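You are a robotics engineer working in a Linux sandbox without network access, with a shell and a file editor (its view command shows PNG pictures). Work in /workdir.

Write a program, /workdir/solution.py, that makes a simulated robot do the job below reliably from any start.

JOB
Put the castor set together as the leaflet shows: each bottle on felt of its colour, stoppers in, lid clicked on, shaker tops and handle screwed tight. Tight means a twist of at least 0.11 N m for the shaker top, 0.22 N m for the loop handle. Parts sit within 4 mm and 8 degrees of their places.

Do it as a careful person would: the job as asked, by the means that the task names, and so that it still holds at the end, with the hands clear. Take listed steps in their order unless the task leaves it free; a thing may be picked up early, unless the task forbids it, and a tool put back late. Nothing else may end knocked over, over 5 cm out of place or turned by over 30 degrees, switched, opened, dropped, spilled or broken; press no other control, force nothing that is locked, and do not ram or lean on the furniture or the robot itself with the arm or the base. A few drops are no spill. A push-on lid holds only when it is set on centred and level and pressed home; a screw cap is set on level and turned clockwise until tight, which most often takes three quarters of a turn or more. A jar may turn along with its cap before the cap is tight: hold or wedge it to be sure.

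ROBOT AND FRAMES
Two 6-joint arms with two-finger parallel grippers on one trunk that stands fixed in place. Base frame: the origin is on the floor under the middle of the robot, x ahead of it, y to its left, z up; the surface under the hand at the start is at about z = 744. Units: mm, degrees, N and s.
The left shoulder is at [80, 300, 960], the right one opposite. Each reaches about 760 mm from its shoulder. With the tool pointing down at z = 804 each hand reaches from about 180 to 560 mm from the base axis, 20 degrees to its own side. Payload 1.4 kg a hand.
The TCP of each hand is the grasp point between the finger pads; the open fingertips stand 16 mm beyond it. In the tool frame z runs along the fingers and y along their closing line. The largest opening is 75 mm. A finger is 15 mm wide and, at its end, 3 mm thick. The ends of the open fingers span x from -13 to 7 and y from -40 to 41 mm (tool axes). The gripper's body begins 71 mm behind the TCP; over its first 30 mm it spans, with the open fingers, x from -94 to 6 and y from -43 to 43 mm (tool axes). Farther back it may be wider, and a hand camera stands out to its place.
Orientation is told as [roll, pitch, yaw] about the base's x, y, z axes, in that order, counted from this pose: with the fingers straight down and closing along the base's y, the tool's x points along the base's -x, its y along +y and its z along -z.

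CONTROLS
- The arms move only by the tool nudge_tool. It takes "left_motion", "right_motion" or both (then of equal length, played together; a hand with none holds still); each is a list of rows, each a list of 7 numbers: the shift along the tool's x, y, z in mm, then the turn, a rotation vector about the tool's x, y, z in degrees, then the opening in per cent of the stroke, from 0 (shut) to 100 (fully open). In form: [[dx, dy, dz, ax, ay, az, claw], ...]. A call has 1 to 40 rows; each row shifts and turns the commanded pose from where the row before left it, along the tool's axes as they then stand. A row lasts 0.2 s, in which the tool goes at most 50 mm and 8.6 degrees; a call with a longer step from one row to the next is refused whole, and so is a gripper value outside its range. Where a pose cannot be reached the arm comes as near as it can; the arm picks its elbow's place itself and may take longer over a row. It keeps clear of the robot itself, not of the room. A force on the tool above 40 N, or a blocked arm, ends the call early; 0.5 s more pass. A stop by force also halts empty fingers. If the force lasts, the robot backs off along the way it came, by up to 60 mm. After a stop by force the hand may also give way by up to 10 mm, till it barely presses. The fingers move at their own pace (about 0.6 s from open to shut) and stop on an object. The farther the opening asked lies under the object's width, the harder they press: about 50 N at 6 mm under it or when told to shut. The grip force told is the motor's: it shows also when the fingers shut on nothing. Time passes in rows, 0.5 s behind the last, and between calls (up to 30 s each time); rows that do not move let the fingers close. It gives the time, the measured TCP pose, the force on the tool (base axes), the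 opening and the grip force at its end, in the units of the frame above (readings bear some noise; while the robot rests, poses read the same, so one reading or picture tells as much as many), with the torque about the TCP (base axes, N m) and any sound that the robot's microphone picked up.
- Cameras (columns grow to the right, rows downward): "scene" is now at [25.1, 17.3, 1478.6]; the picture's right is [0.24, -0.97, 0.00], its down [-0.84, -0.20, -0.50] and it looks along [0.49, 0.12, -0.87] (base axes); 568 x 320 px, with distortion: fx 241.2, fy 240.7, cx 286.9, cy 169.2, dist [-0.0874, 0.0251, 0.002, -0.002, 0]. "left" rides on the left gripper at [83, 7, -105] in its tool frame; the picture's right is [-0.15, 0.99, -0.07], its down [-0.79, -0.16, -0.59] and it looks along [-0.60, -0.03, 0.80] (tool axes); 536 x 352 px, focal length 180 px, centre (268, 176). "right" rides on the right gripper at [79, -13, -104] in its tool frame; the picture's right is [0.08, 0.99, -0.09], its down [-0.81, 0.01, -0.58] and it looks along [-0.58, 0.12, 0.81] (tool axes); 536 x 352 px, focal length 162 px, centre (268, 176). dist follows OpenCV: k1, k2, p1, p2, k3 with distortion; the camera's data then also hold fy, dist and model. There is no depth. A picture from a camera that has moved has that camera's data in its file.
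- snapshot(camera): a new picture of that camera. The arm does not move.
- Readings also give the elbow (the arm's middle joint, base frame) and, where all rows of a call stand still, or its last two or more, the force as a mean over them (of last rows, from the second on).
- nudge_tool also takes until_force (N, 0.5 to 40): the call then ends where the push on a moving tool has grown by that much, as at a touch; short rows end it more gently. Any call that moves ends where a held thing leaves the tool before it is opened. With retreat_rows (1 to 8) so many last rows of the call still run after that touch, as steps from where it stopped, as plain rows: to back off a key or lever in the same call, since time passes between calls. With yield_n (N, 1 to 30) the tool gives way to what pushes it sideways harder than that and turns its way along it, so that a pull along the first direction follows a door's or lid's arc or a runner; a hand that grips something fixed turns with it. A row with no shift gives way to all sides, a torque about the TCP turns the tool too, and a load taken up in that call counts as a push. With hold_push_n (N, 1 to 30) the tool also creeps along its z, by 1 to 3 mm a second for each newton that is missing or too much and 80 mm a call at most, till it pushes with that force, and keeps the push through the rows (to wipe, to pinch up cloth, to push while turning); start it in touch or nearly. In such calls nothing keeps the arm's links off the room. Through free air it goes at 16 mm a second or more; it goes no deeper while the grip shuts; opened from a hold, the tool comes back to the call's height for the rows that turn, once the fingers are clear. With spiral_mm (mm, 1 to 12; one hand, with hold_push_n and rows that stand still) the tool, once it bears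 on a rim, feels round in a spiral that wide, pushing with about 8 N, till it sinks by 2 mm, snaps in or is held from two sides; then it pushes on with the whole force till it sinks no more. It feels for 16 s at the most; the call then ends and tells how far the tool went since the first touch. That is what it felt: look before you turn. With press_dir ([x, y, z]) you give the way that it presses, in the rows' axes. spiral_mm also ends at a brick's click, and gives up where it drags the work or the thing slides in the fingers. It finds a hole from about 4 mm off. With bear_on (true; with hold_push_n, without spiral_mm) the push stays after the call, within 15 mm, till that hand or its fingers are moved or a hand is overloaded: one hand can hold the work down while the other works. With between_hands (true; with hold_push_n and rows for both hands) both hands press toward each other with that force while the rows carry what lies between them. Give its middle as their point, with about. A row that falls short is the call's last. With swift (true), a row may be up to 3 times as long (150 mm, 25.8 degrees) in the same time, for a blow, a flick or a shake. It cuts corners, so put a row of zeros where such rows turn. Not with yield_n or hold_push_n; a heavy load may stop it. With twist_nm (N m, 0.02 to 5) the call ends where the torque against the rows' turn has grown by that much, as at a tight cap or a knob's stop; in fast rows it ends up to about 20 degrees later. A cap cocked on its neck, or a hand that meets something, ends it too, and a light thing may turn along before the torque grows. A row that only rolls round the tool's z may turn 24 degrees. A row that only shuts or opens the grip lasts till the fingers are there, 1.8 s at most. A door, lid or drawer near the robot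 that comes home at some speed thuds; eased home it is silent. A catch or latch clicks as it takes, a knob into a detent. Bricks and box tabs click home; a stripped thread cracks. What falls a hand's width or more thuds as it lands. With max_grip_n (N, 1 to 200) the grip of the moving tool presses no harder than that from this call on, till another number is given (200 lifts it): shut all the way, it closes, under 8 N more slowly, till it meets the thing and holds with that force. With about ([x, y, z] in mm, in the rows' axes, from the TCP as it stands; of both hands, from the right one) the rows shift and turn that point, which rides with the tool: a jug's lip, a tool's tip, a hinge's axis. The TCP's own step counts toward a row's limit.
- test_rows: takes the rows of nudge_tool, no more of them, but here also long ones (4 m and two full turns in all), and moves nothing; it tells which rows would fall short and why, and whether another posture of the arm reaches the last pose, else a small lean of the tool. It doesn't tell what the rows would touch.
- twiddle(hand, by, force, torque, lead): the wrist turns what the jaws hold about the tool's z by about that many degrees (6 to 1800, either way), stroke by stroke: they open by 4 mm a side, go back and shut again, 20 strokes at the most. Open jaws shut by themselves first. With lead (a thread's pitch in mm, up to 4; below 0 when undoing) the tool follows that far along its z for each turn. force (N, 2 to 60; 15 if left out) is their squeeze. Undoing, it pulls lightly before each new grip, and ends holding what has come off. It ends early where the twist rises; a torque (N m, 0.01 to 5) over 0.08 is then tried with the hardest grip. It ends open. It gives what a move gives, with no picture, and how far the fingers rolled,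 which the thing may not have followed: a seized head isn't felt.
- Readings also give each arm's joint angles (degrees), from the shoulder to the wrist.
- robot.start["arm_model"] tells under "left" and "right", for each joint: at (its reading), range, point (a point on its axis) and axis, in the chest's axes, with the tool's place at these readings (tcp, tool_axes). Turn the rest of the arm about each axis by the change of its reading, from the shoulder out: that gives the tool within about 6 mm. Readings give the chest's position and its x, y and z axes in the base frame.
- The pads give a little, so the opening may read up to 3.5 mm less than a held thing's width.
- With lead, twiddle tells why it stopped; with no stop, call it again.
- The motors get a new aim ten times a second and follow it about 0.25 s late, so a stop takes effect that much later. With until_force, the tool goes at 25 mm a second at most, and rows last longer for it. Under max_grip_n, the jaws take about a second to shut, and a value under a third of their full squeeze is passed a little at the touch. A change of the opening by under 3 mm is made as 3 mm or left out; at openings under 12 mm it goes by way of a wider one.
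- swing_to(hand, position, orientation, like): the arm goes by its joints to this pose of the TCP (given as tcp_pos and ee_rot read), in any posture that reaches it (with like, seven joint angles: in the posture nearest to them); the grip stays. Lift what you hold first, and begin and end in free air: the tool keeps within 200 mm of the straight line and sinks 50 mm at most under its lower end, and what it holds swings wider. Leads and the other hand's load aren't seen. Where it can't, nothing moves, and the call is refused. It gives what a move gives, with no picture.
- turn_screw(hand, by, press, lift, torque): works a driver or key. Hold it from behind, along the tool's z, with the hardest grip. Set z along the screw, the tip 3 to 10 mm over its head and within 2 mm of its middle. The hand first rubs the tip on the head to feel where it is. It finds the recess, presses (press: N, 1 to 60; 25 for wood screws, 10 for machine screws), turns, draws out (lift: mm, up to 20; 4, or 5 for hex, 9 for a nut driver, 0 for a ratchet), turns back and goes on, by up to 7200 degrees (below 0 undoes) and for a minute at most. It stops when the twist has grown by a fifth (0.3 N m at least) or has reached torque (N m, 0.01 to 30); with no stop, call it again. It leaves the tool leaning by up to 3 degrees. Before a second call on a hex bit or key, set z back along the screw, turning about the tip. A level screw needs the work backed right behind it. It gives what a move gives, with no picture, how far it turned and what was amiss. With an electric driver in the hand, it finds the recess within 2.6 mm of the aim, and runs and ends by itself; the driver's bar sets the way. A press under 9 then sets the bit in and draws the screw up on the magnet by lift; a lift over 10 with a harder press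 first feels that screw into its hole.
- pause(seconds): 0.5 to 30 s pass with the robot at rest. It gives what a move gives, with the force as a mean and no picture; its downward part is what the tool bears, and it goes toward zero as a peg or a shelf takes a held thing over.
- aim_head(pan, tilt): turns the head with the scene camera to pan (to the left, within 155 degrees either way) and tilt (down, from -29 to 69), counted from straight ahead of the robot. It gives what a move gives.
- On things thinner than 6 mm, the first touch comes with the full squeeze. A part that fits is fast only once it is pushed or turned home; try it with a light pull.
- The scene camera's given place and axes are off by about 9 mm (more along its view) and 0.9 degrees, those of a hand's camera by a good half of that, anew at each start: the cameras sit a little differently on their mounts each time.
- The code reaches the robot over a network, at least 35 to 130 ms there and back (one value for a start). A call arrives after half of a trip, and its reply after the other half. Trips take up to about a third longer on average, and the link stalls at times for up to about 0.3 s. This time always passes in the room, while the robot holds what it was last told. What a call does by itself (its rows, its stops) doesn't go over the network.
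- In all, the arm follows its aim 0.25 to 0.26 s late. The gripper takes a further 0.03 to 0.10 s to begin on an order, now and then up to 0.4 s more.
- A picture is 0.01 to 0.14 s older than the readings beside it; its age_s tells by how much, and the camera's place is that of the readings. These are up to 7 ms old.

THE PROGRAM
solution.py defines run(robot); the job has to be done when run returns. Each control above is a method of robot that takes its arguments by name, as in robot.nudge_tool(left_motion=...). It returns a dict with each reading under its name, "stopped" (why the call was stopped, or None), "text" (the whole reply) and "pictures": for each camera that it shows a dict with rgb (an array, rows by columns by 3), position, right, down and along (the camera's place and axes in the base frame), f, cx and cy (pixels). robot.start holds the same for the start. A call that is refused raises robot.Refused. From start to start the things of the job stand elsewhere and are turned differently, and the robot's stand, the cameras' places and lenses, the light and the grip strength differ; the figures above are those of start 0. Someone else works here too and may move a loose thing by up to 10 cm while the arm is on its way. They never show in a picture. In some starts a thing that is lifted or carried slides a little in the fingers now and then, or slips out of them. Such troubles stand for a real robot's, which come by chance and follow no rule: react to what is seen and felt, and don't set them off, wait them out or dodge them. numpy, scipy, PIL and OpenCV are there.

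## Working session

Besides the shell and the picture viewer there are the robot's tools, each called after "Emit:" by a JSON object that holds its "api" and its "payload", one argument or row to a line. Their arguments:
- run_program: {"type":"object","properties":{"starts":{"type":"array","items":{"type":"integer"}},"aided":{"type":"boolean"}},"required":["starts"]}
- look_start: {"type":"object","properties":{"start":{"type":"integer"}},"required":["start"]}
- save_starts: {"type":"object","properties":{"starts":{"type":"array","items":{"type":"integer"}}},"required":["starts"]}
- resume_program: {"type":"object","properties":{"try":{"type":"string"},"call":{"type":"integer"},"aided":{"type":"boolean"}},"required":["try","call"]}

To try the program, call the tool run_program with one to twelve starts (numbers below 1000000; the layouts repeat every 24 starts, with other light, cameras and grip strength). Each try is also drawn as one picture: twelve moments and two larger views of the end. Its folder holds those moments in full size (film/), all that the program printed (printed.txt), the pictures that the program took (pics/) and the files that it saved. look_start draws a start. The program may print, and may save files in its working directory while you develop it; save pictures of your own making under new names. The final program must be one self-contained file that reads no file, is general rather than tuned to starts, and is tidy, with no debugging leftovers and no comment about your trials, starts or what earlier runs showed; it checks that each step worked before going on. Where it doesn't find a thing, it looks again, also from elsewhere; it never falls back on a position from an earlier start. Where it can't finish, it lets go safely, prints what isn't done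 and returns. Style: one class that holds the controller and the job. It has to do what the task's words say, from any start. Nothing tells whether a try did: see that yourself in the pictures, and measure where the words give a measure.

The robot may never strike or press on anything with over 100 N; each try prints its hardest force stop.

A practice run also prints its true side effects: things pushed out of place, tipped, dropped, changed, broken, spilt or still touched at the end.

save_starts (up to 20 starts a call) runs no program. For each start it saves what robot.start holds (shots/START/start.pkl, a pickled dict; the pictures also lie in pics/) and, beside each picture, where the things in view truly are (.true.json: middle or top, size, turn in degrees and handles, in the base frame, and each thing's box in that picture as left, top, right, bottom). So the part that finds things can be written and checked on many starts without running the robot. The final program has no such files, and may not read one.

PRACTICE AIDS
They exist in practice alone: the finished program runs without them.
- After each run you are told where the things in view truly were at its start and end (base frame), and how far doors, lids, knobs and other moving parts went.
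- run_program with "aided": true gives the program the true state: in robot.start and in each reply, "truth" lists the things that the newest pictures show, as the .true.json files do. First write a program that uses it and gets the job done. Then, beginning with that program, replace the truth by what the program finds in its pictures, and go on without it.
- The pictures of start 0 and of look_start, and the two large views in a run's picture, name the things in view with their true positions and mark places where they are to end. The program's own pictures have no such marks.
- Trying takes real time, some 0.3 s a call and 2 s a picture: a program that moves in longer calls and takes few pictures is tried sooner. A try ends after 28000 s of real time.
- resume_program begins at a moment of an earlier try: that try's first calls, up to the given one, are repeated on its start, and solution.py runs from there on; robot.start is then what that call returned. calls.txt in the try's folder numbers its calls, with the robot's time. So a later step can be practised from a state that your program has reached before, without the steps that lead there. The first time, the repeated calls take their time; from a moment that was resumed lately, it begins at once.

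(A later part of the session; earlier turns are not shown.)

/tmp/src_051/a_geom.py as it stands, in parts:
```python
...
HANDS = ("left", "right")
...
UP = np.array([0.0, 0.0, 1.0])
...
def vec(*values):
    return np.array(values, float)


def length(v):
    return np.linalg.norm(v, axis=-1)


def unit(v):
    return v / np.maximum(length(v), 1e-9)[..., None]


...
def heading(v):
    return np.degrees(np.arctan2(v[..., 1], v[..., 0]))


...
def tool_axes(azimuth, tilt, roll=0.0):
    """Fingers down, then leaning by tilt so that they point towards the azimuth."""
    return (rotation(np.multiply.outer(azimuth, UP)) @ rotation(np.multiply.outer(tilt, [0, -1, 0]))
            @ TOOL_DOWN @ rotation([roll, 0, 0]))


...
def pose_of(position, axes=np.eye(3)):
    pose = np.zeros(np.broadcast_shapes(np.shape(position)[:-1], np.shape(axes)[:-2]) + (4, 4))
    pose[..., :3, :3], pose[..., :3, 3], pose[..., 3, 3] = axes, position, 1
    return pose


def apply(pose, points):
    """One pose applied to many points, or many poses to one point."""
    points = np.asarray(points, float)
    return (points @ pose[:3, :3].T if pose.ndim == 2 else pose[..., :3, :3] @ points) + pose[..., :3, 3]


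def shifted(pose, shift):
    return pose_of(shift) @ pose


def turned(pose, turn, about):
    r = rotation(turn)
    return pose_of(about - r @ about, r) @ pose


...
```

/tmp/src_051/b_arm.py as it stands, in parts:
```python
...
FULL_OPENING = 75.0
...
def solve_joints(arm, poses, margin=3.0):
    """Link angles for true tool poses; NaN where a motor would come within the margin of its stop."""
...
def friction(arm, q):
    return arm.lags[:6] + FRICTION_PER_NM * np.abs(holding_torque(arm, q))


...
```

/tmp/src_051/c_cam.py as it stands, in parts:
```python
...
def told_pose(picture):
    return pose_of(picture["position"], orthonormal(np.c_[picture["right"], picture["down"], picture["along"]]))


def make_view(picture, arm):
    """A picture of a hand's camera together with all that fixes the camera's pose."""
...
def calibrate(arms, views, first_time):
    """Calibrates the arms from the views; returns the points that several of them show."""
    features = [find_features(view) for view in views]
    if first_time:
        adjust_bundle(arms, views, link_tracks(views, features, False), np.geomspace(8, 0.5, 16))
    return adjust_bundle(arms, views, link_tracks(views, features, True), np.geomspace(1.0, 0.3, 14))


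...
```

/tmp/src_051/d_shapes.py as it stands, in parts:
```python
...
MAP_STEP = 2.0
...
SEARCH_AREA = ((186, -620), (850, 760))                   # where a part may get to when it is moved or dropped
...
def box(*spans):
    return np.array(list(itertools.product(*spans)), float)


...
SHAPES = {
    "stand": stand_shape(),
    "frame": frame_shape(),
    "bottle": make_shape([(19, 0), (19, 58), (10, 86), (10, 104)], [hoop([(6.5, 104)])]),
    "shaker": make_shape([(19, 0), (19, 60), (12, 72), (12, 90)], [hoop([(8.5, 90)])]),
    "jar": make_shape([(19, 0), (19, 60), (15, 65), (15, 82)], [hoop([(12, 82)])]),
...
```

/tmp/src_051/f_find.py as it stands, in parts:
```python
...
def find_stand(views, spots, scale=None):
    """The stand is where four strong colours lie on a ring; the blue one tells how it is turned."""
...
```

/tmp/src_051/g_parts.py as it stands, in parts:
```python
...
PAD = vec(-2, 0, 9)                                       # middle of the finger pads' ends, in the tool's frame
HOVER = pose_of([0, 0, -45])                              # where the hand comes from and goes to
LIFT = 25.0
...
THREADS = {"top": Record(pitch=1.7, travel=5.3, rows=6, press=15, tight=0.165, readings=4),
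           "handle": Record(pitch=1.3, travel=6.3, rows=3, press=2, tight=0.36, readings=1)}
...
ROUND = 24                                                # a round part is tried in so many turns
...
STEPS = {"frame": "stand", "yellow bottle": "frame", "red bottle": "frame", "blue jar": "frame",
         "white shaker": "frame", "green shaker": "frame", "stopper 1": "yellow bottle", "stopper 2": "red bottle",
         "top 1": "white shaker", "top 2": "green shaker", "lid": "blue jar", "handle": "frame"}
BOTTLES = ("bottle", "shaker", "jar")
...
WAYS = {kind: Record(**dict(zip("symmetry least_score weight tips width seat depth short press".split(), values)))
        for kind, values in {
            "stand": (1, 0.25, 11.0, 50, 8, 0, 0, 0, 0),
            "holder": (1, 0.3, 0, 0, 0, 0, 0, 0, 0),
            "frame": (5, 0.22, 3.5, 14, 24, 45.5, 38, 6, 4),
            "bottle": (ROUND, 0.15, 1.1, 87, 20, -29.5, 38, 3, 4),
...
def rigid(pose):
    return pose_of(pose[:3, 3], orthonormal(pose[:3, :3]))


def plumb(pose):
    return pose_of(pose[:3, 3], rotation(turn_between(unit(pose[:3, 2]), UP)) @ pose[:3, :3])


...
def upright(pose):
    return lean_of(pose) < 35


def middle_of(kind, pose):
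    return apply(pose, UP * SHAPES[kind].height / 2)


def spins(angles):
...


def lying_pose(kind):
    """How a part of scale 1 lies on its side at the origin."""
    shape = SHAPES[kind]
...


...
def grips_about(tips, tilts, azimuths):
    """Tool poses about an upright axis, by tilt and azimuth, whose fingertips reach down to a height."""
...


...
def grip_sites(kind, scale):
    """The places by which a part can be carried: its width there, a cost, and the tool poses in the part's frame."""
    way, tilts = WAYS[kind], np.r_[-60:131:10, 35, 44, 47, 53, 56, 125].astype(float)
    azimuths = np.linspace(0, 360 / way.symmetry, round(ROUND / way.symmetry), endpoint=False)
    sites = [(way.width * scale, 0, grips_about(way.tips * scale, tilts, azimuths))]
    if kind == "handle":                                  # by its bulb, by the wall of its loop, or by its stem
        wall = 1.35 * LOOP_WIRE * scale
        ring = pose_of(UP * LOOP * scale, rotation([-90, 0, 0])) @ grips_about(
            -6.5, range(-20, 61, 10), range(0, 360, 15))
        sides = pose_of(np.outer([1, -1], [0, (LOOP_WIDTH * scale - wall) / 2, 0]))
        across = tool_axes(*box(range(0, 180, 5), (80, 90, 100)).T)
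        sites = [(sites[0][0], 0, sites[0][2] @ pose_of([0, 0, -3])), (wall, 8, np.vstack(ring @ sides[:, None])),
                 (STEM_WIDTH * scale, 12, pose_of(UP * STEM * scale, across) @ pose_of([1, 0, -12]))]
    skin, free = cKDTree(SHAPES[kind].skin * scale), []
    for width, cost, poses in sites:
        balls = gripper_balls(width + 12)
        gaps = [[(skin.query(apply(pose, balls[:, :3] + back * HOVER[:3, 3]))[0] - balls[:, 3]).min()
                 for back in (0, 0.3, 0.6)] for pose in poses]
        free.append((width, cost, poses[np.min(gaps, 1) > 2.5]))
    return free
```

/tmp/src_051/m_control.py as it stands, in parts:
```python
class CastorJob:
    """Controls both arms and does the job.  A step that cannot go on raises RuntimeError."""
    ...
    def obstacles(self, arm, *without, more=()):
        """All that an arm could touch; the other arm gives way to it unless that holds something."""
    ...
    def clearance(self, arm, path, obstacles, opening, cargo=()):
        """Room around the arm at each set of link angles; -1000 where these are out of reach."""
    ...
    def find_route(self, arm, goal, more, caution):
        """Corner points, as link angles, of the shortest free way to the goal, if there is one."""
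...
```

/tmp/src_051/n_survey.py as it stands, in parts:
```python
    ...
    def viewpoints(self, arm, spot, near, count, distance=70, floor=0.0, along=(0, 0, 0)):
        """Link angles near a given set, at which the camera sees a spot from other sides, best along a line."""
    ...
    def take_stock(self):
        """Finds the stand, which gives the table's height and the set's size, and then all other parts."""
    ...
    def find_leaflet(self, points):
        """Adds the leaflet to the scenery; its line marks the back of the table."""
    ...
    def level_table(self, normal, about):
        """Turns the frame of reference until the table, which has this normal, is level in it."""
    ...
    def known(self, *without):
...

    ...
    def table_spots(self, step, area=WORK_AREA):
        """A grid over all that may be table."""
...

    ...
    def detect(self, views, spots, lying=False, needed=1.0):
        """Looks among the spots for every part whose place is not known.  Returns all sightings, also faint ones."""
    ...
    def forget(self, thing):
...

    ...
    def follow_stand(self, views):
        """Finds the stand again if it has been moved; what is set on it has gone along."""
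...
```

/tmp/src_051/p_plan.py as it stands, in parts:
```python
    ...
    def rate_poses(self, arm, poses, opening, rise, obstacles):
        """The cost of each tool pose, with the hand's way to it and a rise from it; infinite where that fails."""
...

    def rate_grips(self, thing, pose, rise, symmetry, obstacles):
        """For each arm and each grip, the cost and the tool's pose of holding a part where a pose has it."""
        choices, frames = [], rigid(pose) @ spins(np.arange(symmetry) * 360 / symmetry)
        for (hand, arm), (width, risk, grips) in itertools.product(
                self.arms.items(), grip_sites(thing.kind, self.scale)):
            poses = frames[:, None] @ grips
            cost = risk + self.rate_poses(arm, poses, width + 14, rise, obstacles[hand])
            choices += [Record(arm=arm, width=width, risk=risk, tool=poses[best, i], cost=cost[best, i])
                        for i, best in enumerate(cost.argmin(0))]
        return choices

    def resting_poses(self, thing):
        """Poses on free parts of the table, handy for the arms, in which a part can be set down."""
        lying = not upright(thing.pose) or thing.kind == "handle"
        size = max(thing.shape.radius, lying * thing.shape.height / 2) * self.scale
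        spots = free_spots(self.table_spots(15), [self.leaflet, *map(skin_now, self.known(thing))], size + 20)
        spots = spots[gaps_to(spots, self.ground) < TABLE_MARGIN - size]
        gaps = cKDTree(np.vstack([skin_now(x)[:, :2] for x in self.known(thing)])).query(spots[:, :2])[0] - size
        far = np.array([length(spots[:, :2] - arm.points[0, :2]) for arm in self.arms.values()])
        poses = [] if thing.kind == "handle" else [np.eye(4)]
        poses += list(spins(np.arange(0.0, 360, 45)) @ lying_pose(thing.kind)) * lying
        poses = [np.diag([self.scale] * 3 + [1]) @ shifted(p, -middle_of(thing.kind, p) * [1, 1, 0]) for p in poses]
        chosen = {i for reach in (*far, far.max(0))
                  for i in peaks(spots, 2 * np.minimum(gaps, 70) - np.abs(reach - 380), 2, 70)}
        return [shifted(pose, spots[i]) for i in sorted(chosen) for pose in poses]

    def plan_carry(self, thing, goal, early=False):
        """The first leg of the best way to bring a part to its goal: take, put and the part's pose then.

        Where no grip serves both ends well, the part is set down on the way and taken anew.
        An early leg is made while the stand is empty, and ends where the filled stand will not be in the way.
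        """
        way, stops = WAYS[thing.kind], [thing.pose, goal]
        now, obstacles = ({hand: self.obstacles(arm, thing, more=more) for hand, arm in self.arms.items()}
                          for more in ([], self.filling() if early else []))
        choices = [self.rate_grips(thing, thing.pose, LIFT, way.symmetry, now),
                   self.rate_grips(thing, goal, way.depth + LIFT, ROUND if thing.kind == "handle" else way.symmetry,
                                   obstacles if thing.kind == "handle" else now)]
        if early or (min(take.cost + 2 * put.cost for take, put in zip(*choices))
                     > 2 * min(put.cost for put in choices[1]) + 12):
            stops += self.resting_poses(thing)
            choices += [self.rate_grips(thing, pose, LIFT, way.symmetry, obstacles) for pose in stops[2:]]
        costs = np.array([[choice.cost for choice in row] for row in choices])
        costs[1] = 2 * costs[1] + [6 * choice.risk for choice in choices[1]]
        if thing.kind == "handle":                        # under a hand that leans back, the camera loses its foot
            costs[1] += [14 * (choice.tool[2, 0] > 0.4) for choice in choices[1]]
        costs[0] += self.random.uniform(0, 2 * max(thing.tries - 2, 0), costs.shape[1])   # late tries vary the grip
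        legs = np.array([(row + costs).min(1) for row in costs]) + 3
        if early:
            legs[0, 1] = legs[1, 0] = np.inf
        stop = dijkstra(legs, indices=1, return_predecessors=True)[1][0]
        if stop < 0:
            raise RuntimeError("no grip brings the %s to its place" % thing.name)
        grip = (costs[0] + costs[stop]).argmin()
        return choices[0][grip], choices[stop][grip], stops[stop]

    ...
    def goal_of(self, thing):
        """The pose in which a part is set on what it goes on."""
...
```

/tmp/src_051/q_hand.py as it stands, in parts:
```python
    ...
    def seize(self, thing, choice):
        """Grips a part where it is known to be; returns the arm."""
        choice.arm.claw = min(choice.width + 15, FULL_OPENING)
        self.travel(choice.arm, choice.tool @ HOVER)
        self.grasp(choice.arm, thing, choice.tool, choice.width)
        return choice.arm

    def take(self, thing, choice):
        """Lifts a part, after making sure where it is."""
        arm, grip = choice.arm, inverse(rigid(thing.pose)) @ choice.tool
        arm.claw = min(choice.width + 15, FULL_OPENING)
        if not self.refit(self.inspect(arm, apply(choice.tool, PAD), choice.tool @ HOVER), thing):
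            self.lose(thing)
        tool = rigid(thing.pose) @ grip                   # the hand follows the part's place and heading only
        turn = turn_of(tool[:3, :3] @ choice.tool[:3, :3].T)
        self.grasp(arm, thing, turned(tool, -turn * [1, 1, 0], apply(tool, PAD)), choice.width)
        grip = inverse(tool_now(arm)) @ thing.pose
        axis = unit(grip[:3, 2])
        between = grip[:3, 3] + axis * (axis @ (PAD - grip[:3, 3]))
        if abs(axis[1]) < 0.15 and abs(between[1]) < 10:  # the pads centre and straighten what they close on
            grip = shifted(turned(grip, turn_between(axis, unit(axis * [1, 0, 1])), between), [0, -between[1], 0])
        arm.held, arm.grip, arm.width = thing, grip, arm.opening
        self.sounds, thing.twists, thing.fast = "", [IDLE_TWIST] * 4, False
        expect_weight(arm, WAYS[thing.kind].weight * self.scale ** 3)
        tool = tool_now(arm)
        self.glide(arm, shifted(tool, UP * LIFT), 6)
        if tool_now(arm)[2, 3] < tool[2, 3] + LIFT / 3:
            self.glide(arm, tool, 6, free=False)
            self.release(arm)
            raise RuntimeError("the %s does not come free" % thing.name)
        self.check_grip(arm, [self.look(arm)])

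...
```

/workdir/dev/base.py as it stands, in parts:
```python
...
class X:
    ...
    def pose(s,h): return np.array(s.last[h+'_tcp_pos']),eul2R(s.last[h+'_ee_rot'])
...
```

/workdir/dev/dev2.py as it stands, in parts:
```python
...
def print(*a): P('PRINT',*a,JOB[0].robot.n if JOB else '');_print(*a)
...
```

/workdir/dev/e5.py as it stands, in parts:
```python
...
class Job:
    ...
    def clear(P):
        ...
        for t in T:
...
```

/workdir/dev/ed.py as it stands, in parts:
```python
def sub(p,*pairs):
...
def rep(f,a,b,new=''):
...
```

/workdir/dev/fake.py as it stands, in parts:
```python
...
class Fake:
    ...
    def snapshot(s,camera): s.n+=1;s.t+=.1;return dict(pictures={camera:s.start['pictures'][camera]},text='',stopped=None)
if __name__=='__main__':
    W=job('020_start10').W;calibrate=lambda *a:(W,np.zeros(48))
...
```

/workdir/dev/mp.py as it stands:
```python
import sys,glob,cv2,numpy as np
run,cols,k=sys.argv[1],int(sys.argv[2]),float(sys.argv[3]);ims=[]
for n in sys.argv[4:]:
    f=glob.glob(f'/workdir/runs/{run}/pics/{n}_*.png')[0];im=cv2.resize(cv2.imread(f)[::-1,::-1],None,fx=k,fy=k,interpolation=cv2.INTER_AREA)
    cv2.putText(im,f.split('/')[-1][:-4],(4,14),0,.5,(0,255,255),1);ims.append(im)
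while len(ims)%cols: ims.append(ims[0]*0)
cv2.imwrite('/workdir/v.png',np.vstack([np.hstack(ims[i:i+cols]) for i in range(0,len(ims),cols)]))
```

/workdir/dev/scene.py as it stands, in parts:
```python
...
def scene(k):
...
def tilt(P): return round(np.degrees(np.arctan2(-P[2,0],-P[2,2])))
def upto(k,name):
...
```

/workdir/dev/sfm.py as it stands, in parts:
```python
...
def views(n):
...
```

```bash
cd /workdir/dev; export OPENBLAS_NUM_THREADS=1; mkdir -p rp; cat > replay.py <<'E'
from fake import *
import json
def pics(run):
    out=[]
    for f in glob.glob(f'/workdir/runs/{run}/pics/*.json'):
        n,h=os.path.basename(f)[:-5].split('_')
        if h in HANDS: out.append((int(n),h,f))
    return sorted(out)
def pic(f):
    j=json.load(open(f));j['rgb']=cv2.imread(f[:-4]+'png')[...,::-1];return j
def view_of(s,h,f,opening=75,prev=None):
    j=pic(f);a=s.arms[h];cal=a.cal;a.cal=cal*0;q=solve_joints(a,told_pose(j)@inverse(a.mount),-40);a.cal=cal
    a.aim=q+np.sign(q-a.motors)*friction(a,q)*.7;a.motors=q;a.opening=opening;return make_view(j,a)
def replay(run,stock=False):
    s=CastorJob(Fake(int(run.split('start')[1])));P=[p for p in pics(run) if p[0]];arms=list(s.arms.values())
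    s.views+=[view_of(s,h,f) for n,h,f in P[:32]];s.find_leaflet(calibrate(arms,s.views,True))
    s.views+=[view_of(s,h,f) for n,h,f in P[32:54]];calibrate(arms,s.views,False)
    if stock: s.take_stock();return s
    fit=find_stand(s.views,s.table_spots(MAP_STEP));s.scale=float(length(fit.pose[:3,0]));s.things['stand'].pose=plumb(fit.pose);s.level_table(unit(fit.pose[:3,2]),fit.pose[:3,3]);s.views.clear();return s
def save(s,run): pickle.dump({k:v for k,v in s.__dict__.items() if k not in('robot','mishaps')},open(f'/workdir/dev/rp/{run}.pkl','wb'))
def load(run):
    s=CastorJob(Fake(int(run.split('start')[1])));s.__dict__.update(pickle.load(open(f'/workdir/dev/rp/{run}.pkl','rb')))
    for t in s.things.values(): t.shape=SHAPES[t.kind]
    return s
def fill(s,but=()):
    for n in STEPS:
        if n in but: continue
        t=s.things[n];t.pose=s.goal_of(t);t.done=t.fast=True
        if t.kind in THREADS: t.pose[2,3]-=THREADS[t.kind].travel*s.scale
if __name__=='__main__':
    for run in sys.argv[1:]:
        t=time.time();s=replay(run.rstrip('+'),'+' in run);save(s,run.rstrip('+'));print(run,s.things['stand'].pose[:3,3],s.scale,round(time.time()-t),flush=True)
E
ls ../shots | tr '\n' ' '
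```

```text
0 1 10 11 12 13 14 15 16 17 18 19 2 20 21 22 23 24 25 26 27 28 29 3 30 31 32 33 34 35 36 37 38 39 4 5 6 7 8 9 
```

Emit:
{"api": "save_starts", "payload": {
  "starts": [218,220,222,223,225,226,228,231,233,234,241,243,216,217,221,224,227,229,230,232]
}}

```text
shots/218: start.pkl, pics/000_scene.true.json, pics/000_right.true.json, pics/000_left.true.json
shots/220: start.pkl, pics/000_scene.true.json, pics/000_right.true.json, pics/000_left.true.json
shots/222: start.pkl, pics/000_scene.true.json, pics/000_right.true.json, pics/000_left.true.json
shots/223: start.pkl, pics/000_scene.true.json, pics/000_right.true.json, pics/000_left.true.json
shots/225: start.pkl, pics/000_scene.true.json, pics/000_right.true.json, pics/000_left.true.json
shots/226: start.pkl, pics/000_scene.true.json, pics/000_right.true.json, pics/000_left.true.json
shots/228: start.pkl, pics/000_scene.true.json, pics/000_right.true.json, pics/000_left.true.json
shots/231: start.pkl, pics/000_scene.true.json, pics/000_right.true.json, pics/000_left.true.json
shots/233: start.pkl, pics/000_scene.true.json, pics/000_right.true.json, pics/000_left.true.json
shots/234: start.pkl, pics/000_scene.true.json, pics/000_right.true.json, pics/000_left.true.json
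shots/241: start.pkl, pics/000_scene.true.json, pics/000_right.true.json, pics/000_left.true.json
shots/243: start.pkl, pics/000_scene.true.json, pics/000_right.true.json, pics/000_left.true.json
shots/216: start.pkl, pics/000_scene.true.json, pics/000_right.true.json, pics/000_left.true.json
shots/217: start.pkl, pics/000_scene.true.json, pics/000_right.true.json, pics/000_left.true.json
shots/221: start.pkl, pics/000_scene.true.json, pics/000_right.true.json, pics/000_left.true.json
shots/224: start.pkl, pics/000_scene.true.json, pics/000_right.true.json, pics/000_left.true.json
shots/227: start.pkl, pics/000_scene.true.json, pics/000_right.true.json, pics/000_left.true.json
shots/229: start.pkl, pics/000_scene.true.json, pics/000_right.true.json, pics/000_left.true.json
shots/230: start.pkl, pics/000_scene.true.json, pics/000_right.true.json, pics/000_left.true.json
shots/232: start.pkl, pics/000_scene.true.json, pics/000_right.true.json, pics/000_left.true.json
```

```bash
cd /workdir/dev; export OPENBLAS_NUM_THREADS=1; (python3 replay.py 051_start223 051_start{218,220,222,225,226,228,231,233,234,243} 050_start{216,221,224,227,229,230,232} > rp1.log 2>&1 &) ; python3 replay.py 051_start241+; cat rp1.log; cd ..;  ls runs/051_start241/pics | grep png | sed 's/.png//' | sort -n | tr '\n' ' ' | sed 's/_left/L/g;s/_right/R/g' | cut -c300-
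```

```text
051_start241+ [582.9  -10.94 747.47] 1.065494680943345 103
051_start223 [475.29 142.2  751.47] 0.9595502412771935 29
051_start218 [446.12 107.75 750.33] 0.9805652682336733 20
051_start220 [456.01   9.62 740.57] 1.0817759989234694 25
051_start222 [532.36  75.69 731.64] 0.9750766392513062 24
 158R 160R 163R 169R 172R 174R 176R 179L 181L 203R 205R 209L 211L 213L 223L 225L 227L 230L 232R 234R 259L 261L 263L 265L 267L 274L 276L 278L 280L 282R 285R 309L 311L 313L 315L 317L 324L 326L 328L 330L 332R 334R 357L 359L 362L 364L 366L 372L 374L 376L 378L 381R 383R 412L 414L 418R 420R 422R 432R 438L 440L 442L 444L 446L 451L 453L 455L 457L 459L 461L 463L 465L 468L 470L 472L 474L 476L 478L 480L 482L 484L 487L 489L 491L 493L 495L 497L 499L 501L 503L 506L 508L 510L 512L 514L 516L 518L 520L 522L 525L 528L 530L 539L 541L 543L 545L 547R 550R 596L 598L 601R 604R 606R 612R 614R 616R 618R 621L 623L 671R 673R 676L 678L 680L 686L 688L 690L 692L 694R 697R 727L 729L 889L 892L 894L 897L 899L 901L 903L 905L 909L 911L 913L 922L 924L 926L 928L 930R 933R 953L 955L 958R 960R 962R 968R 983R 985R 987R 990R 993R 999R 1001R 1004R 1006R 1008L 1010L 1041R 1043R 
```

```bash
cd /workdir; python3 dev/mp.py 051_start241 4 0.62 422 432 438 440 442 444 446 451 516 518 520 522
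```

```text
(no output)
```

View /workdir/v.png

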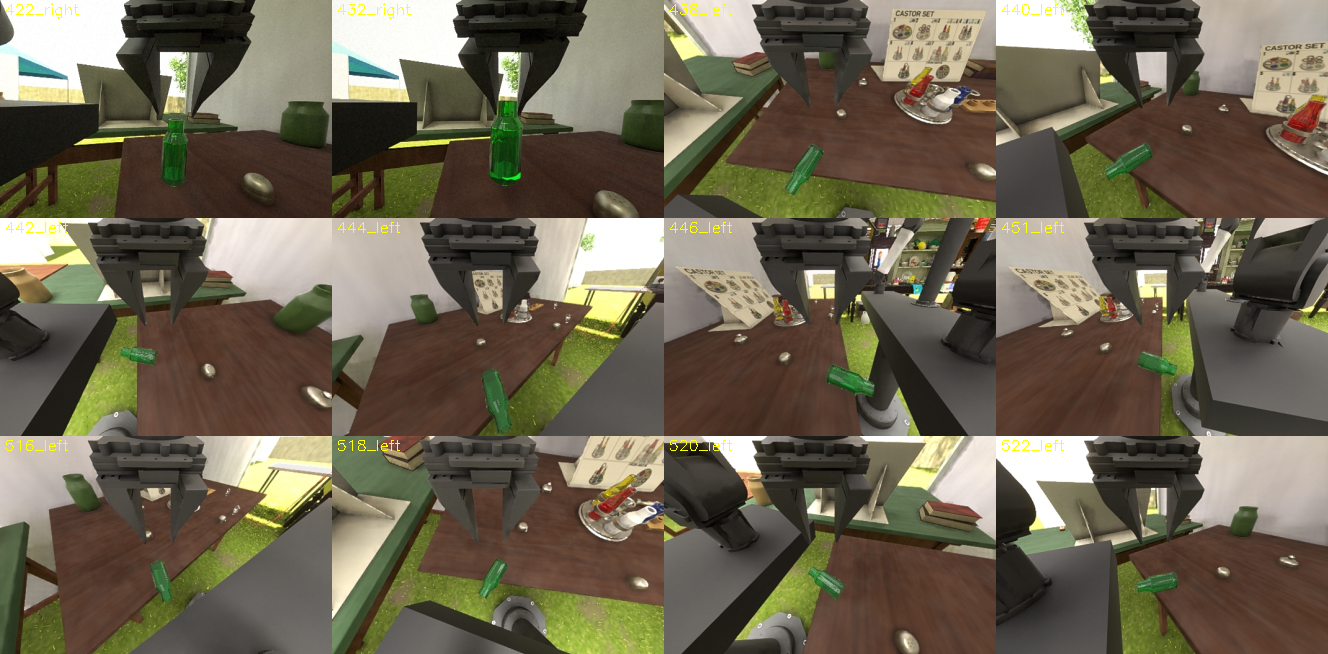

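```bash
cd /workdir/dev; export OPENBLAS_NUM_THREADS=1; cat > a60.py <<'E'
from replay import *
s=load('051_start241');t=s.things['green shaker']
for n in list(STEPS)[:5]: s.things[n].pose=s.goal_of(s.things[n]);s.things[n].done=True
print(t.pose[:3,3],[(c.arm.hand,tilt(c.tool),round(c.cost,1)) for c in sorted(s.rate_grips(t,t.pose,LIFT,ROUND,{k:s.obstacles(a,t) for k,a in s.arms.items()}),key=lambda c:c.cost)[:8]])
P=pics('051_start241');V=[view_of(s,h,f,44) for n,h,f in P if 438<=n<=451]
t.pose=None;sp=s.table_spots(3,SEARCH_AREA);F=s.detect(V,sp[length(sp[:,:2]-[250,325])<90],True);print([(f.pose[:3,3],f.score) for f,_ in F]);print(t.pose,heading(t.pose[:3,2]))
O={k:s.obstacles(a,t) for k,a in s.arms.items()}
for h,a in s.arms.items():
  for w,c,G in grip_sites(t.kind,s.scale):
    poses=(rigid(t.pose)@spins(np.arange(24)*15))[:,None]@G;poses=poses.reshape(-1,4,4)
    for p in poses:
        q=solve_joints(a,np.array([p,p@pose_of([0,0,-22]),p@HOVER,shifted(p,UP*25)]),3)
        if not np.isnan(q[0,0]) and p[2,2]<-.3: print(h,tilt(p),round(np.degrees(p[2,1])),q[0].round(),s.clearance(a,q,O[h],40).round(),s.rate_poses(a,p[None],40,25,O[h]))
print(s.arms['left'].limits.T, s.arms['left'].cal[:6])
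E
python3 a60.py
```

```text
[321.25 325.97 746.32] [('left', 10, np.float64(3.3)), ('left', 0, np.float64(3.4)), ('left', 20, np.float64(3.7)), ('left', -10, np.float64(3.7)), ('left', 30, np.float64(4.2)), ('left', -20, np.float64(4.4)), ('left', 35, np.float64(4.4)), ('left', 40, np.float64(4.7))]
[(array([292.74, 313.56, 766.74]), np.float32(0.46428585))]
[[ -0.24   0.01  -1.04 292.74]
 [ -1.04  -0.     0.24 313.56]
 [ -0.     1.07   0.01 766.74]
 [  0.     0.     0.     1.  ]] 166.9137100603077
left 29 50 [ 58.  37. 164.   0. 151.  38.] [-22. -34. -47. -28.] [inf]
left 39 50 [ 66.  42. 170. -13. 155.  40.] [  -41. -1000. -1000.   -40.] [inf]
left 29 -15 [-37.  -3. 167.   7.  59. -44.] [-20. -18. -19. -20.] [inf]
left 69 -15 [ -82.   35.  169.    3.   24. -103.] [  -40. -1000. -1000.   -25.] [inf]
left 29 -29 [-46.  14. 155.  20.  51. -54.] [-23. -23. -21. -19.] [inf]
left 39 -29 [-54.  15. 160.  15.  44. -60.] [-44. -34. -24. -28.] [inf]
left 49 -29 [-63.  19. 163.  12.  36. -68.] [-41. -48. -43. -35.] [inf]
left 59 -29 [-72.  28. 163.  11.  30. -81.] [-45. -35. -28. -45.] [inf]
left 69 -29 [-81.  40. 161.  17.  24. -98.] [  -37.   -30. -1000.   -30.] [inf]
left 29 -41 [-51.  31. 143.  36.  46. -63.] [-36. -35. -42. -24.] [inf]
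left 39 -41 [-58.  31. 147.  32.  40. -68.] [-46. -40. -48. -46.] [inf]
left 49 -41 [-65.  34. 150.  29.  34. -74.] [-20. -31. -46. -39.] [inf]
left 59 -41 [-73.  40. 152.  27.  29. -83.] [-40. -40. -26. -39.] [inf]
left 29 -50 [-54.  47. 130.  52.  42. -72.] [-30. -38. -37. -30.] [inf]
left 39 -50 [-60.  47. 134.  48.  38. -75.] [-46. -41. -35. -45.] [inf]
left 49 -50 [-67.  49. 138.  45.  33. -79.] [-38. -46. -38. -34.] [inf]
left -19 -50 [  72.   51.  164.   12.  135. -113.] [  -46. -1000. -1000. -1000.] [inf]
left -59 -41 [-128.   73.  164.   -7.   36.  -15.] [  -32. -1000. -1000.   -18.] [inf]
left -54 -41 [-136.   73.  167.  -11.   41.  -18.] [  -25. -1000. -1000.   -20.] [inf]
left -69 -29 [-114.   73.  156.    3.   32.    1.] [-46. -39. -32. -21.] [inf]
left -59 -29 [-118.   68.  167.  -15.   37.   10.] [  -30.   -20. -1000.   -18.] [inf]
left -69 -15 [-111.   72.  156.    4.   36.   17.] [-42. -34. -26. -17.] [inf]
left -59 -15 [-110.   63.  167.  -14.   39.   30.] [-25. -21. -13. -19.] [inf]
left -69 0 [-109.   71.  155.    8.   38.   30.] [-36. -31. -24. -17.] [inf]
left -59 0 [-104.   60.  165.   -7.   41.   45.] [-18. -18. -14. -19.] [inf]
left -54 0 [-101.   54.  170.  -15.   43.   53.] [  -19.   -20.   -19. -1000.] [inf]
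left -69 15 [-107.   71.  153.   13.   41.   43.] [-42. -34. -26. -19.] [inf]
left -59 15 [-100.   58.  161.    3.   43.   56.] [-25. -19. -17. -20.] [inf]
left -49 15 [-91.  44. 168.  -4.  47.  71.] [-24. -20. -21. -24.] [inf]
left -19 15 [-54.   4. 171.  12.  67. 114.] [-37. -25. -20. -30.] [inf]
left -54 15 [-96.  52. 165.  -1.  45.  64.] [-20. -23. -20. -20.] [inf]
left -45 15 [-87.  38. 170.  -5.  49.  77.] [-27. -18. -18. -27.] [inf]
left -42 15 [-83.  34. 171.  -5.  51.  82.] [  -30.   -17.   -18. -1000.] [inf]
left -69 29 [-105.   72.  151.   19.   43.   54.] [-46. -39. -32. -21.] [inf]
left -59 29 [-97.  60. 156.  14.  45.  65.] [-30. -20. -18. -19.] [inf]
left -49 29 [-89.  47. 160.  12.  48.  77.] [-24. -20. -17. -25.] [inf]
left -39 29 [-79.  36. 162.  14.  53.  88.] [-37. -27. -20. -37.] [inf]
left -29 29 [-69.  26. 161.  18.  58.  98.] [-40. -46. -42. -45.] [inf]
left -19 29 [-60.  21. 159.  25.  64. 107.] [-40. -45. -32. -38.] [inf]
left -9 29 [-51.  18. 154.  31.  70. 114.] [-48. -33. -22. -28.] [inf]
left -54 29 [-93.  54. 159.  12.  47.  71.] [-23. -15. -19. -23.] [inf]
left -45 29 [-85.  43. 161.  12.  50.  82.] [-30. -19. -16. -29.] [inf]
left -42 29 [-82.  39. 162.  13.  51.  85.] [-29. -23. -22. -30.] [inf]
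left -36 29 [-76.  33. 162.  15.  54.  91.] [-44. -31. -22. -44.] [inf]
left -33 29 [-73.  30. 162.  16.  56.  94.] [-44. -39. -28. -44.] [inf]
left -59 41 [-95.  63. 151.  25.  46.  73.] [-32. -24. -20. -20.] [inf]
left -49 41 [-87.  53. 152.  26.  49.  82.] [-28. -21. -19. -28.] [inf]
left -39 41 [-79.  45. 152.  29.  53.  89.] [-42. -28. -21. -40.] [inf]
left -29 41 [-71.  39. 150.  33.  57.  96.] [-36. -43. -48. -36.] [inf]
left -19 41 [-63.  36. 147.  38.  62. 102.] [-24. -38. -47. -39.] [inf]
left -9 41 [-55.  34. 143.  44.  67. 107.] [-45. -46. -48. -45.] [inf]
left 1 41 [-48.  35. 137.  50.  71. 112.] [-25. -20. -20. -22.] [inf]
left 11 41 [-42.  37. 132.  56.  76. 115.] [-17. -17. -19. -18.] [inf]
left -54 41 [-91.  58. 152.  25.  47.  77.] [-25. -18. -18. -23.] [inf]
left -45 41 [-84.  50. 152.  27.  51.  85.] [-28. -21. -17. -28.] [inf]
left -42 41 [-81.  48. 152.  28.  52.  87.] [-35. -26. -18. -33.] [inf]
left -36 41 [-76.  43. 151.  30.  54.  91.] [-47. -36. -26. -48.] [inf]
left -33 41 [-74.  41. 151.  31.  55.  94.] [-46. -44. -35. -45.] [inf]
left -49 50 [-86.  61. 144.  38.  50.  85.] [-31. -19. -19. -30.] [inf]
left -39 50 [-79.  56. 142.  42.  53.  90.] [-48. -30. -22. -49.] [inf]
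left -29 50 [-72.  52. 139.  47.  57.  95.] [-40. -41. -42. -40.] [inf]
left -19 50 [-65.  50. 135.  52.  61.  98.] [-34. -48. -35. -34.] [inf]
left -9 50 [-58.  49. 131.  57.  65. 101.] [-46. -44. -36. -45.] [inf]
left 1 50 [-52.  50. 126.  62.  69. 104.] [-19. -15. -14. -19.] [inf]
left 11 50 [-46.  52. 121.  68.  74. 107.] [-18. -21. -12. -20.] [inf]
left 21 50 [-40.  54. 116.  73.  79. 109.] [-9. -3.  9. -9.] [inf]
left 31 50 [-35.  57. 110.  78.  83. 111.] [    1.    10. -1000.     3.] [inf]
left 41 50 [-29.  61. 105.  83.  88. 112.] [    0. -1000. -1000. -1000.] [inf]
left -45 50 [-83.  59. 143.  40.  51.  87.] [-32. -24. -17. -32.] [inf]
left -42 50 [-81.  57. 143.  41.  52.  89.] [-39. -26. -20. -40.] [inf]
left -36 50 [-77.  54. 141.  44.  54.  92.] [-48. -40. -29. -48.] [inf]
left -33 50 [-75.  53. 140.  45.  55.  93.] [-43. -47. -40. -44.] [inf]
left 36 50 [-32.  59. 108.  81.  85. 111.] [    1. -1000. -1000. -1000.] [inf]
right 21 -50 [ 74.  64.  87. -30.  68. -90.] [-49. -42. -32. -29.] [inf]
right 31 -50 [ 71.  65.  83. -28.  55. -92.] [-27. -21. -19. -19.] [inf]
right 41 -50 [ 68.  69.  77. -22.  42. -94.] [-15.  -9.   2. -16.] [inf]
right 36 -50 [ 69.  67.  81. -25.  48. -93.] [-21. -17.  -9. -21.] [inf]
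right 21 -41 [ 74.  63.  72.   0.  67. -90.] [-22. -18. -15. -20.] [inf]
right 31 -41 [ 71.  66.  68.   3.  55. -93.] [-19. -19. -17. -18.] [inf]
right 41 -41 [ 68.  70.  61.   9.  43. -97.] [-14.  -5.   5. -14.] [inf]
right 36 -41 [ 69.  68.  65.   6.  49. -95.] [-20. -15.  -5. -19.] [inf]
right 21 -29 [ 74.  75.  39.  37.  68. -91.] [-18. -15. -15. -18.] [inf]
right 31 -29 [ 71.  80.  30.  43.  56. -94.] [-17. -17. -12. -22.] [inf]
[[-148.  -88.   24.  -88.    2. -118.]
 [  80.  118.  175.   88.  178.  118.]] [-0.    0.4   0.08 -1.36 -1.86  1.38]
```

```bash
cd /workdir/dev; export OPENBLAS_NUM_THREADS=1; cat rp1.log | wc -l; sed -n '/^def grip_freedom/,$p' ../src/f_find.py; cat > a61.py <<'E'
from scene import *
import lib
R=np.random.default_rng(0);g0=lib.grip_sites
def more(kind,scale):
    S=list(g0(kind,scale))
    if kind in BOTTLES:
        for z in(8,28,45): S.append((38*scale,z+100,grips_about(z*scale,range(30,151,10),[0])))
    else:
        across=tool_axes(*box(range(0,180,15),range(40,151,10)).T)
        S.append((24*scale,100,pose_of(UP*7*scale,across)@pose_of([1,0,-8])))
    return S
lib.grip_sites=more
from collections import Counter
C={'b':Counter(),'h':Counter()}
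for k in range(24):
    s=scene(k)
    for n in list(STEPS)[1:6]+['handle']*3:
        t=s.things[n]
        if t.pose is None: continue
        p0=t.pose;O={h:s.obstacles(a,t) for h,a in s.arms.items()};m=middle_of(t.kind,p0)
        for i in range(2):
            for _ in range(50):
                p=np.diag([s.scale]*3+[1])@spins(R.uniform(0,360))@lying_pose(t.kind);ax=unit(p[:3,2])
                at=m+ax*(t.kind!='handle')*R.uniform(30,80)+R.normal(size=3)*25
                p=shifted(p,vec(*(at-middle_of(t.kind,p))[:2],s.table))
                if O['left'].query(apply(p,t.shape.skin))[0].min()>3 and at[0]>235: break
            c=s.rate_grips(t,p,LIFT,WAYS[t.kind].symmetry,O);ok=tuple(sorted({x.risk for x in c if x.cost<np.inf}))
            key='ok' if ok and ok[0]<100 else ok
            C['h' if n=='handle' else 'b'][key]+=1
            if key!='ok': print(k,n,at[:2].round(),round(heading(ax)),key,flush=True)
print(C)
E
timeout 560 python3 a61.py
```

```text
9
def grip_freedom(kind, grip):
    """The axes of a held part's play between the pads, and how far it may slide, lean and roll there."""
    axis = unit(grip[:3, 2])
    axes = np.eye(3) if abs(axis[1]) > 0.3 else orthonormal(np.c_[np.cross([0, 1, 0], axis), [0, 1, 0], axis])
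    return (axes, *{"handle": (14, 12, 30), "frame": (14, 2, 4), "stopper": (7, 7, 0)}.get(kind, (14, 1, 0)))


def fit_in_hand(views, kind, grip, doubted):
    """How a part sits between the pads.  The simplest account that fits is taken: as before, slid, or swung too."""
    views, (axes, slide, lean, roll) = [view.in_hand for view in views], grip_freedom(kind, grip)
    aslant = lean * (kind == "handle")                    # its round bulb lets it settle aslant as the fingers close
    reaches = [1.2, 0.8, 1.2, aslant], [1, 0.8, slide, lean, 0, min(roll, 4)], [4, 1.5, slide, lean, 14, roll]
    fits = [fit_shape(views, SHAPES[kind], grip, reach, (), PAD, axes, 0.02) for reach in reaches]
    if not aslant:
        fits[0].pose = grip
    enough = (0.9 if doubted or kind == "frame" else 0.75) * max(fit.score for fit in fits) - 0.03
    return next(fit for fit in fits if fit.score > enough or fit.score < 0.05)


def body_colour(views, pose):
    """Which bottle this is.  White takes on the light's cast and the blue is pale, so these two get a lead."""
    likeness = hues(colour_at(views, apply(pose, circle(8, 35, count=8))))
    return max(likeness, key=lambda name: likeness[name] + 0.22 * (name in ("white", "blue")))


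def skin_now(thing):
    return apply(thing.pose, thing.shape.skin)


def gaps_to(spots, body):
    """How far spots lie outside the ground plan of a body, which is given by points."""
    sides = ConvexHull(body[:, :2], qhull_options="QJ").equations
    return (spots[:, :2] @ sides[:, :2].T + sides[:, 2]).max(1)


def free_spots(spots, bodies, gap):
    for body in bodies:
        spots = spots[gaps_to(spots, body) > gap]
    return spots


def find_stand(views, spots, scale=None):
    """The stand is where four strong colours lie on a ring; the blue one tells how it is turned."""
    top = overhead(views, spots[0, 2] + 18)
    colours = hues(cv2.GaussianBlur(top.rgb, (0, 0), 4))
    radius = length(SEATS["blue"]) * (scale or 1)
    ring = cv2.circle(np.zeros((61, 61), np.uint8), (30, 30), int(radius / MAP_STEP), 1, 1)
    around = [cv2.dilate(colours[name], ring) for name in SEATS if name != "white"]
    foot = spots[sample(np.min(around, 0) + np.mean(around, 0), project(top, spots)).argmax()]
    yaws = np.arange(0.0, 360, 3)
    yaw = yaws[sample(colours["blue"], project(top, foot + radius * bearing(yaws))).argmax()] - heading(SEATS["blue"])
    fit = Record(pose=pose_of(foot, rotation(UP * yaw) * (scale or 1)))
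    for reach in [[12, 12, 3, 0, 0, 10]] if scale else [[10, 10, 16, 0, 0, 8, 10], [3, 3, 3, 1.5, 1.5, 2, 2]]:
        fit = fit_shape(best_views(views, foot, 16), SHAPES["stand"], fit.pose, reach)
    return fit


0 white shaker [275. 429.] -130 ()
1 red bottle [776. 202.] -66 ()
1 red bottle [768. 248.] -9 (108, 128)
1 handle [ 739. -192.] 24 (100,)
2 yellow bottle [717. 387.] -64 ()
3 yellow bottle [513. 434.] -157 ()
3 blue jar [447. 339.] 110 (108, 128)
3 blue jar [459. 357.] 117 (108, 128, 145)
3 green shaker [316. 336.] 180 ()
4 white shaker [656. 238.] -18 (108, 128)
6 blue jar [358. 221.] -102 (108, 128, 145)
7 red bottle [638. 138.] -6 (108, 128)
8 red bottle [472. 184.] -140 ()
8 white shaker [692.  57.] 13 (108,)
8 green shaker [275. 405.] -158 ()
9 red bottle [744. 358.] -35 (108, 128, 145)
9 green shaker [393. 134.] 27 (108, 128)
10 blue jar [371. 521.] -120 ()
12 red bottle [667. 196.] 149 ()
13 red bottle [244. 393.] -177 ()
14 blue jar [685. 602.] 61 (108, 128)
15 green shaker [817. 378.] 70 ()
15 green shaker [867. 338.] 40 ()
16 blue jar [247. 332.] 156 ()
18 red bottle [373. 210.] -165 ()
18 green shaker [718.  39.] -33 (128,)
19 white shaker [638.  82.] -53 (108,)
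20 yellow bottle [740. 140.] 58 ()
20 yellow bottle [773. 156.] 41 ()
20 white shaker [734. 214.] 162 ()
20 white shaker [584. 239.] 170 ()
23 blue jar [385. 311.] 142 ()
{'b': Counter({'ok': 209, (): 19, (108, 128): 6, (108, 128, 145): 3, (108,): 2, (128,): 1}), 'h': Counter({'ok': 143, (100,): 1})}
```

```bash
cd /workdir/dev; export OPENBLAS_NUM_THREADS=1; grep -n -A8 "^def turned\|^def apply\|^def shifted\|^def tool_axes" ../src/a_geom.py; cat ed.py; wc -l rp1.log
```

```text
74:def tool_axes(azimuth, tilt, roll=0.0):
75-    """Fingers down, then leaning by tilt so that they point towards the azimuth."""
76-    return (rotation(np.multiply.outer(azimuth, UP)) @ rotation(np.multiply.outer(tilt, [0, -1, 0]))
77-            @ TOOL_DOWN @ rotation([roll, 0, 0]))
78-
79-
80-def skew(v):
81-    m = np.zeros(v.shape[:-1] + (3, 3))
82-    m[..., 0, 1], m[..., 0, 2], m[..., 1, 2] = -v[..., 2], v[..., 1], -v[..., 0]
--
92:def apply(pose, points):
93-    """One pose applied to many points, or many poses to one point."""
94-    points = np.asarray(points, float)
95-    return (points @ pose[:3, :3].T if pose.ndim == 2 else pose[..., :3, :3] @ points) + pose[..., :3, 3]
96-
97-
98:def shifted(pose, shift):
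99-    return pose_of(shift) @ pose
100-
101-
102:def turned(pose, turn, about):
103-    r = rotation(turn)
104-    return pose_of(about - r @ about, r) @ pose
105-
106-
107-def blend(a, b, share):
108-    turn, share = turn_of(b[:3, :3] @ inverse(a[:3, :3])), np.asarray(share)[..., None]
109-    return pose_of(a[:3, 3] + share * (b[:3, 3] - a[:3, 3]), rotation(turn * share) @ a[:3, :3])
110-
def sub(p,*pairs):
    p='/workdir/src/'+p if '/' not in p else p
    s=open(p).read()
    for a,b in zip(pairs[::2],pairs[1::2]):
        assert a in s,a
        s=s.replace(a,b)
    open(p,'w').write(s)
def cut(f,a,b):
    s=open('/workdir/src/'+f).read();i=s.index(a);return s[i:s.index(b,i)] if b else s[i:]
def rep(f,a,b,new=''):
    p='/workdir/src/'+f;s=open(p).read();i=s.index(a);j=s.index(b,i+1) if b else len(s);open(p,'w').write(s[:i]+new+s[j:])
15 rp1.log
```

```bash
cd /workdir/dev; export OPENBLAS_NUM_THREADS=1; python3 - <<'E'
from ed import *
sub('a_geom.py','pose_of(about - r @ about, r) @ pose','pose_of(about - (r @ about[..., None])[..., 0], r) @ pose')
sub('g_parts.py','''    skin, free = cKDTree''','''    if kind in BOTTLES or kind == "handle":               # a fallen part may be within reach only by its foot
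        foot = tool_axes(*box(azimuths, range(40, 151, 10)).T)
        sites.append((2 * SHAPES[kind].profile[0, 0] * scale, 14,
                      pose_of(UP * (7 if kind == "handle" else 18), foot) @ pose_of([1, 0, -8])))
    skin, free = cKDTree''')
rep('p_plan.py','    def rate_grips','    def resting_poses','''    def rate_grips(self, thing, pose, rise, symmetry, obstacles, askew=0):
        """For each arm and each grip, the cost and the tool's pose of holding a part where a pose has it."""
        choices, frames = [], rigid(pose) @ spins(np.arange(symmetry) * 360 / symmetry)
        for (hand, arm), (width, risk, grips) in itertools.product(
                self.arms.items(), grip_sites(thing.kind, self.scale)):
            poses, opening = frames[:, None] @ grips, min(width + 15 + 0.6 * abs(askew), FULL_OPENING)
            poses = turned(poses, UP * askew, apply(poses, PAD))
            cost = risk + self.rate_poses(arm, poses, opening - 1, rise, obstacles[hand])
            choices += [Record(arm=arm, width=width, opening=opening, risk=risk, tool=poses[best, i],
                               cost=cost[best, i]) for i, best in enumerate(cost.argmin(0))]
        return choices

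    def rate_takes(self, thing, obstacles):
        """The grips on a part where it is.  The fingers may close askew on a lying part, which turns between them."""
        rows = []
        for askew in (0,) if upright(thing.pose) else (0, -16, 16, -32, 32):
            rows.append(self.rate_grips(thing, thing.pose, LIFT, WAYS[thing.kind].symmetry, obstacles, askew))
            for take in rows[-1]:
                take.cost += 4 * abs(askew)
        return [min(takes, key=lambda take: take.cost) for takes in zip(*rows)]

''')
sub('p_plan.py','choices = [self.rate_grips(thing, thing.pose, LIFT, way.symmetry, now),','choices = [self.rate_takes(thing, now),')
sub('q_hand.py','''        arm.claw = min(choice.width + 15, FULL_OPENING)
        if not self.refit''','''        arm.claw = choice.opening
        if not self.refit''','if abs(axis[1]) < 0.15 and abs(between[1]) < 10:  # the','if abs(axis[1]) < 0.6 and abs(between[1]) < 10:   # the')
E
cat > a61.py <<'E'
from scene import *
import lib
R=np.random.default_rng(0)
from collections import Counter
C={'b':Counter(),'h':Counter()};cases=[]
for k in range(24):
    s=scene(k)
    for n in list(STEPS)[1:6]+['handle']*3:
        t=s.things[n]
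        if t.pose is None: continue
        p0=t.pose;O={h:s.obstacles(a,t) for h,a in s.arms.items()};m=middle_of(t.kind,p0)
        for i in range(2):
            for _ in range(50):
                p=np.diag([s.scale]*3+[1])@spins(R.uniform(0,360))@lying_pose(t.kind);ax=unit(p[:3,2])
                at=m+ax*(t.kind!='handle')*R.uniform(30,80)+R.normal(size=3)*25
                p=shifted(p,vec(*(at-middle_of(t.kind,p))[:2],s.table))
                if O['left'].query(apply(p,t.shape.skin))[0].min()>3 and at[0]>235: break
            c=s.rate_grips(t,p,LIFT,WAYS[t.kind].symmetry,O);ok=tuple(sorted({x.risk for x in c if x.cost<np.inf}))
            if not(ok and ok[0]<14):
                t.pose=p;c=min(s.rate_takes(t,O),key=lambda c:c.cost);o=[]
                if c.cost==np.inf:
                    B=[x for x in s.known() if x.kind in BOTTLES];o=['alone',min(x.cost for x in s.rate_takes(t,{h:s.obstacles(a,*B) for h,a in s.arms.items()}))]
                t.pose=p0;cases.append((k,n,p));print(k,n,at[:2].round(),round(heading(ax)),c.risk,round(c.cost,0),*o,flush=True)
pickle.dump(cases,open('fallen.pkl','wb'))
E
timeout 560 python3 a61.py
```

```text
0 white shaker [275. 429.] -130 0 inf alone 88.10348926770635
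1 red bottle [776. 202.] -66 0 inf alone inf
1 red bottle [768. 248.] -9 14 19.0
1 handle [ 739. -192.] 24 14 21.0
2 yellow bottle [717. 387.] -64 0 inf alone inf
3 yellow bottle [513. 434.] -157 0 inf alone 3.857219579711972
3 blue jar [447. 339.] 110 14 26.0
3 blue jar [459. 357.] 117 14 23.0
3 green shaker [316. 336.] 180 0 137.0
4 white shaker [656. 238.] -18 14 20.0
6 blue jar [358. 221.] -102 14 19.0
7 red bottle [638. 138.] -6 14 23.0
8 red bottle [472. 184.] -140 0 80.0
8 white shaker [692.  57.] 13 14 28.0
8 green shaker [275. 405.] -158 0 inf alone inf
9 red bottle [744. 358.] -35 14 24.0
9 green shaker [393. 134.] 27 14 19.0
10 blue jar [371. 521.] -120 0 inf alone 4.303332761233236
12 red bottle [667. 196.] 149 0 inf alone 9.431397620305438
13 red bottle [244. 393.] -177 14 160.0
14 blue jar [685. 602.] 61 14 24.0
15 green shaker [817. 378.] 70 0 inf alone inf
15 green shaker [867. 338.] 40 0 inf alone inf
16 blue jar [247. 332.] 156 14 165.0
18 red bottle [373. 210.] -165 0 72.0
18 green shaker [718.  39.] -33 14 83.0
19 white shaker [638.  82.] -53 14 25.0
20 yellow bottle [740. 140.] 58 0 inf alone inf
20 yellow bottle [773. 156.] 41 0 inf alone inf
20 white shaker [734. 214.] 162 0 69.0
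20 white shaker [584. 239.] 170 0 163.0
23 blue jar [385. 311.] 142 14 90.0
```

```bash
cd /workdir/dev; export OPENBLAS_NUM_THREADS=1; python3 - <<'E'
from ed import *
sub('g_parts.py','profile[0, 0] * scale, 14,','profile[0, 0] * scale, 30,')
E
cat > a60.py <<'E'
from replay import *
from scene import upto
def legs(s,t):
    g=s.goal_of(t)
    for i in range(4):
        t0=time.time();a,b,p=s.plan_carry(t,g);print(a.arm.hand,a.risk,round(a.cost),round(a.opening),tilt(a.tool),a.tool[:3,3],'->',tilt(b.tool),round(b.cost),p[:3,3],upright(p),round(time.time()-t0),'s')
        print(' route',s.find_route(a.arm,solve_joints(a.arm,a.tool@HOVER,0),24,.7) is not None,len(s.viewpoints(a.arm,apply(a.tool,PAD),solve_joints(a.arm,a.tool@HOVER,0),2)))
        if p is g: break
        t.pose=p
s=load('051_start241');t=s.things['green shaker']
for n in list(STEPS)[:5]: s.things[n].pose=s.goal_of(s.things[n]);s.things[n].done=True
t.pose=np.array([[-.24,.01,-1.04,292.74],[-1.04,0,.24,313.56],[0,1.07,.01,766.74],[0,0,0,1]]);legs(s,t)
s=upto(1,'handle');h=s.things['handle'];m=middle_of('handle',h.pose);h.pose=shifted(turned(h.pose,UP*37,m),vec(762,-237,m[2])-m);legs(s,h)
E
python3 a60.py; cat > a62.py <<'E'
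from replay import *
for f in sorted(glob.glob('rp/05*.pkl')):
    run=f[3:-4]
    if '241' in run: continue
    s=load(run);fill(s);V=[view_of(s,h,f,30) for n,h,f in pics(run)[-6:]][1:]
    s.forget(s.things['stand']);s.follow_stand(V)
    if s.things['stand'].pose is None: print(run,'no set');continue
    s.views=V
    for v in V: v.edges={}
    save(s,'end_'+run)
E
python3 a62.py; ls rp | wc -l
```

```text
left 30 172 75 1 [277.28 317.76 774.62] -> 0 33 [311.1  173.9  767.45] False 5 s
 route True 2
right 0 6 41 -30 [375.43 109.57 776.24] -> 60 6 [630.96 -44.46 764.52] True 1 s
 route True 2
right 30 166 60 48 [ 706.9  -191.27  763.62] -> 48 38 [323.39  43.39 759.46] False 22 s
 route True 2
left 0 7 38 -36 [374.6   94.6  768.39] -> 56 5 [584.   -10.   831.01] True 12 s
 route True 2
Still running in the background as job /tmp/bash_jobs.1000/75ed654d1395 (pid 20112).
```

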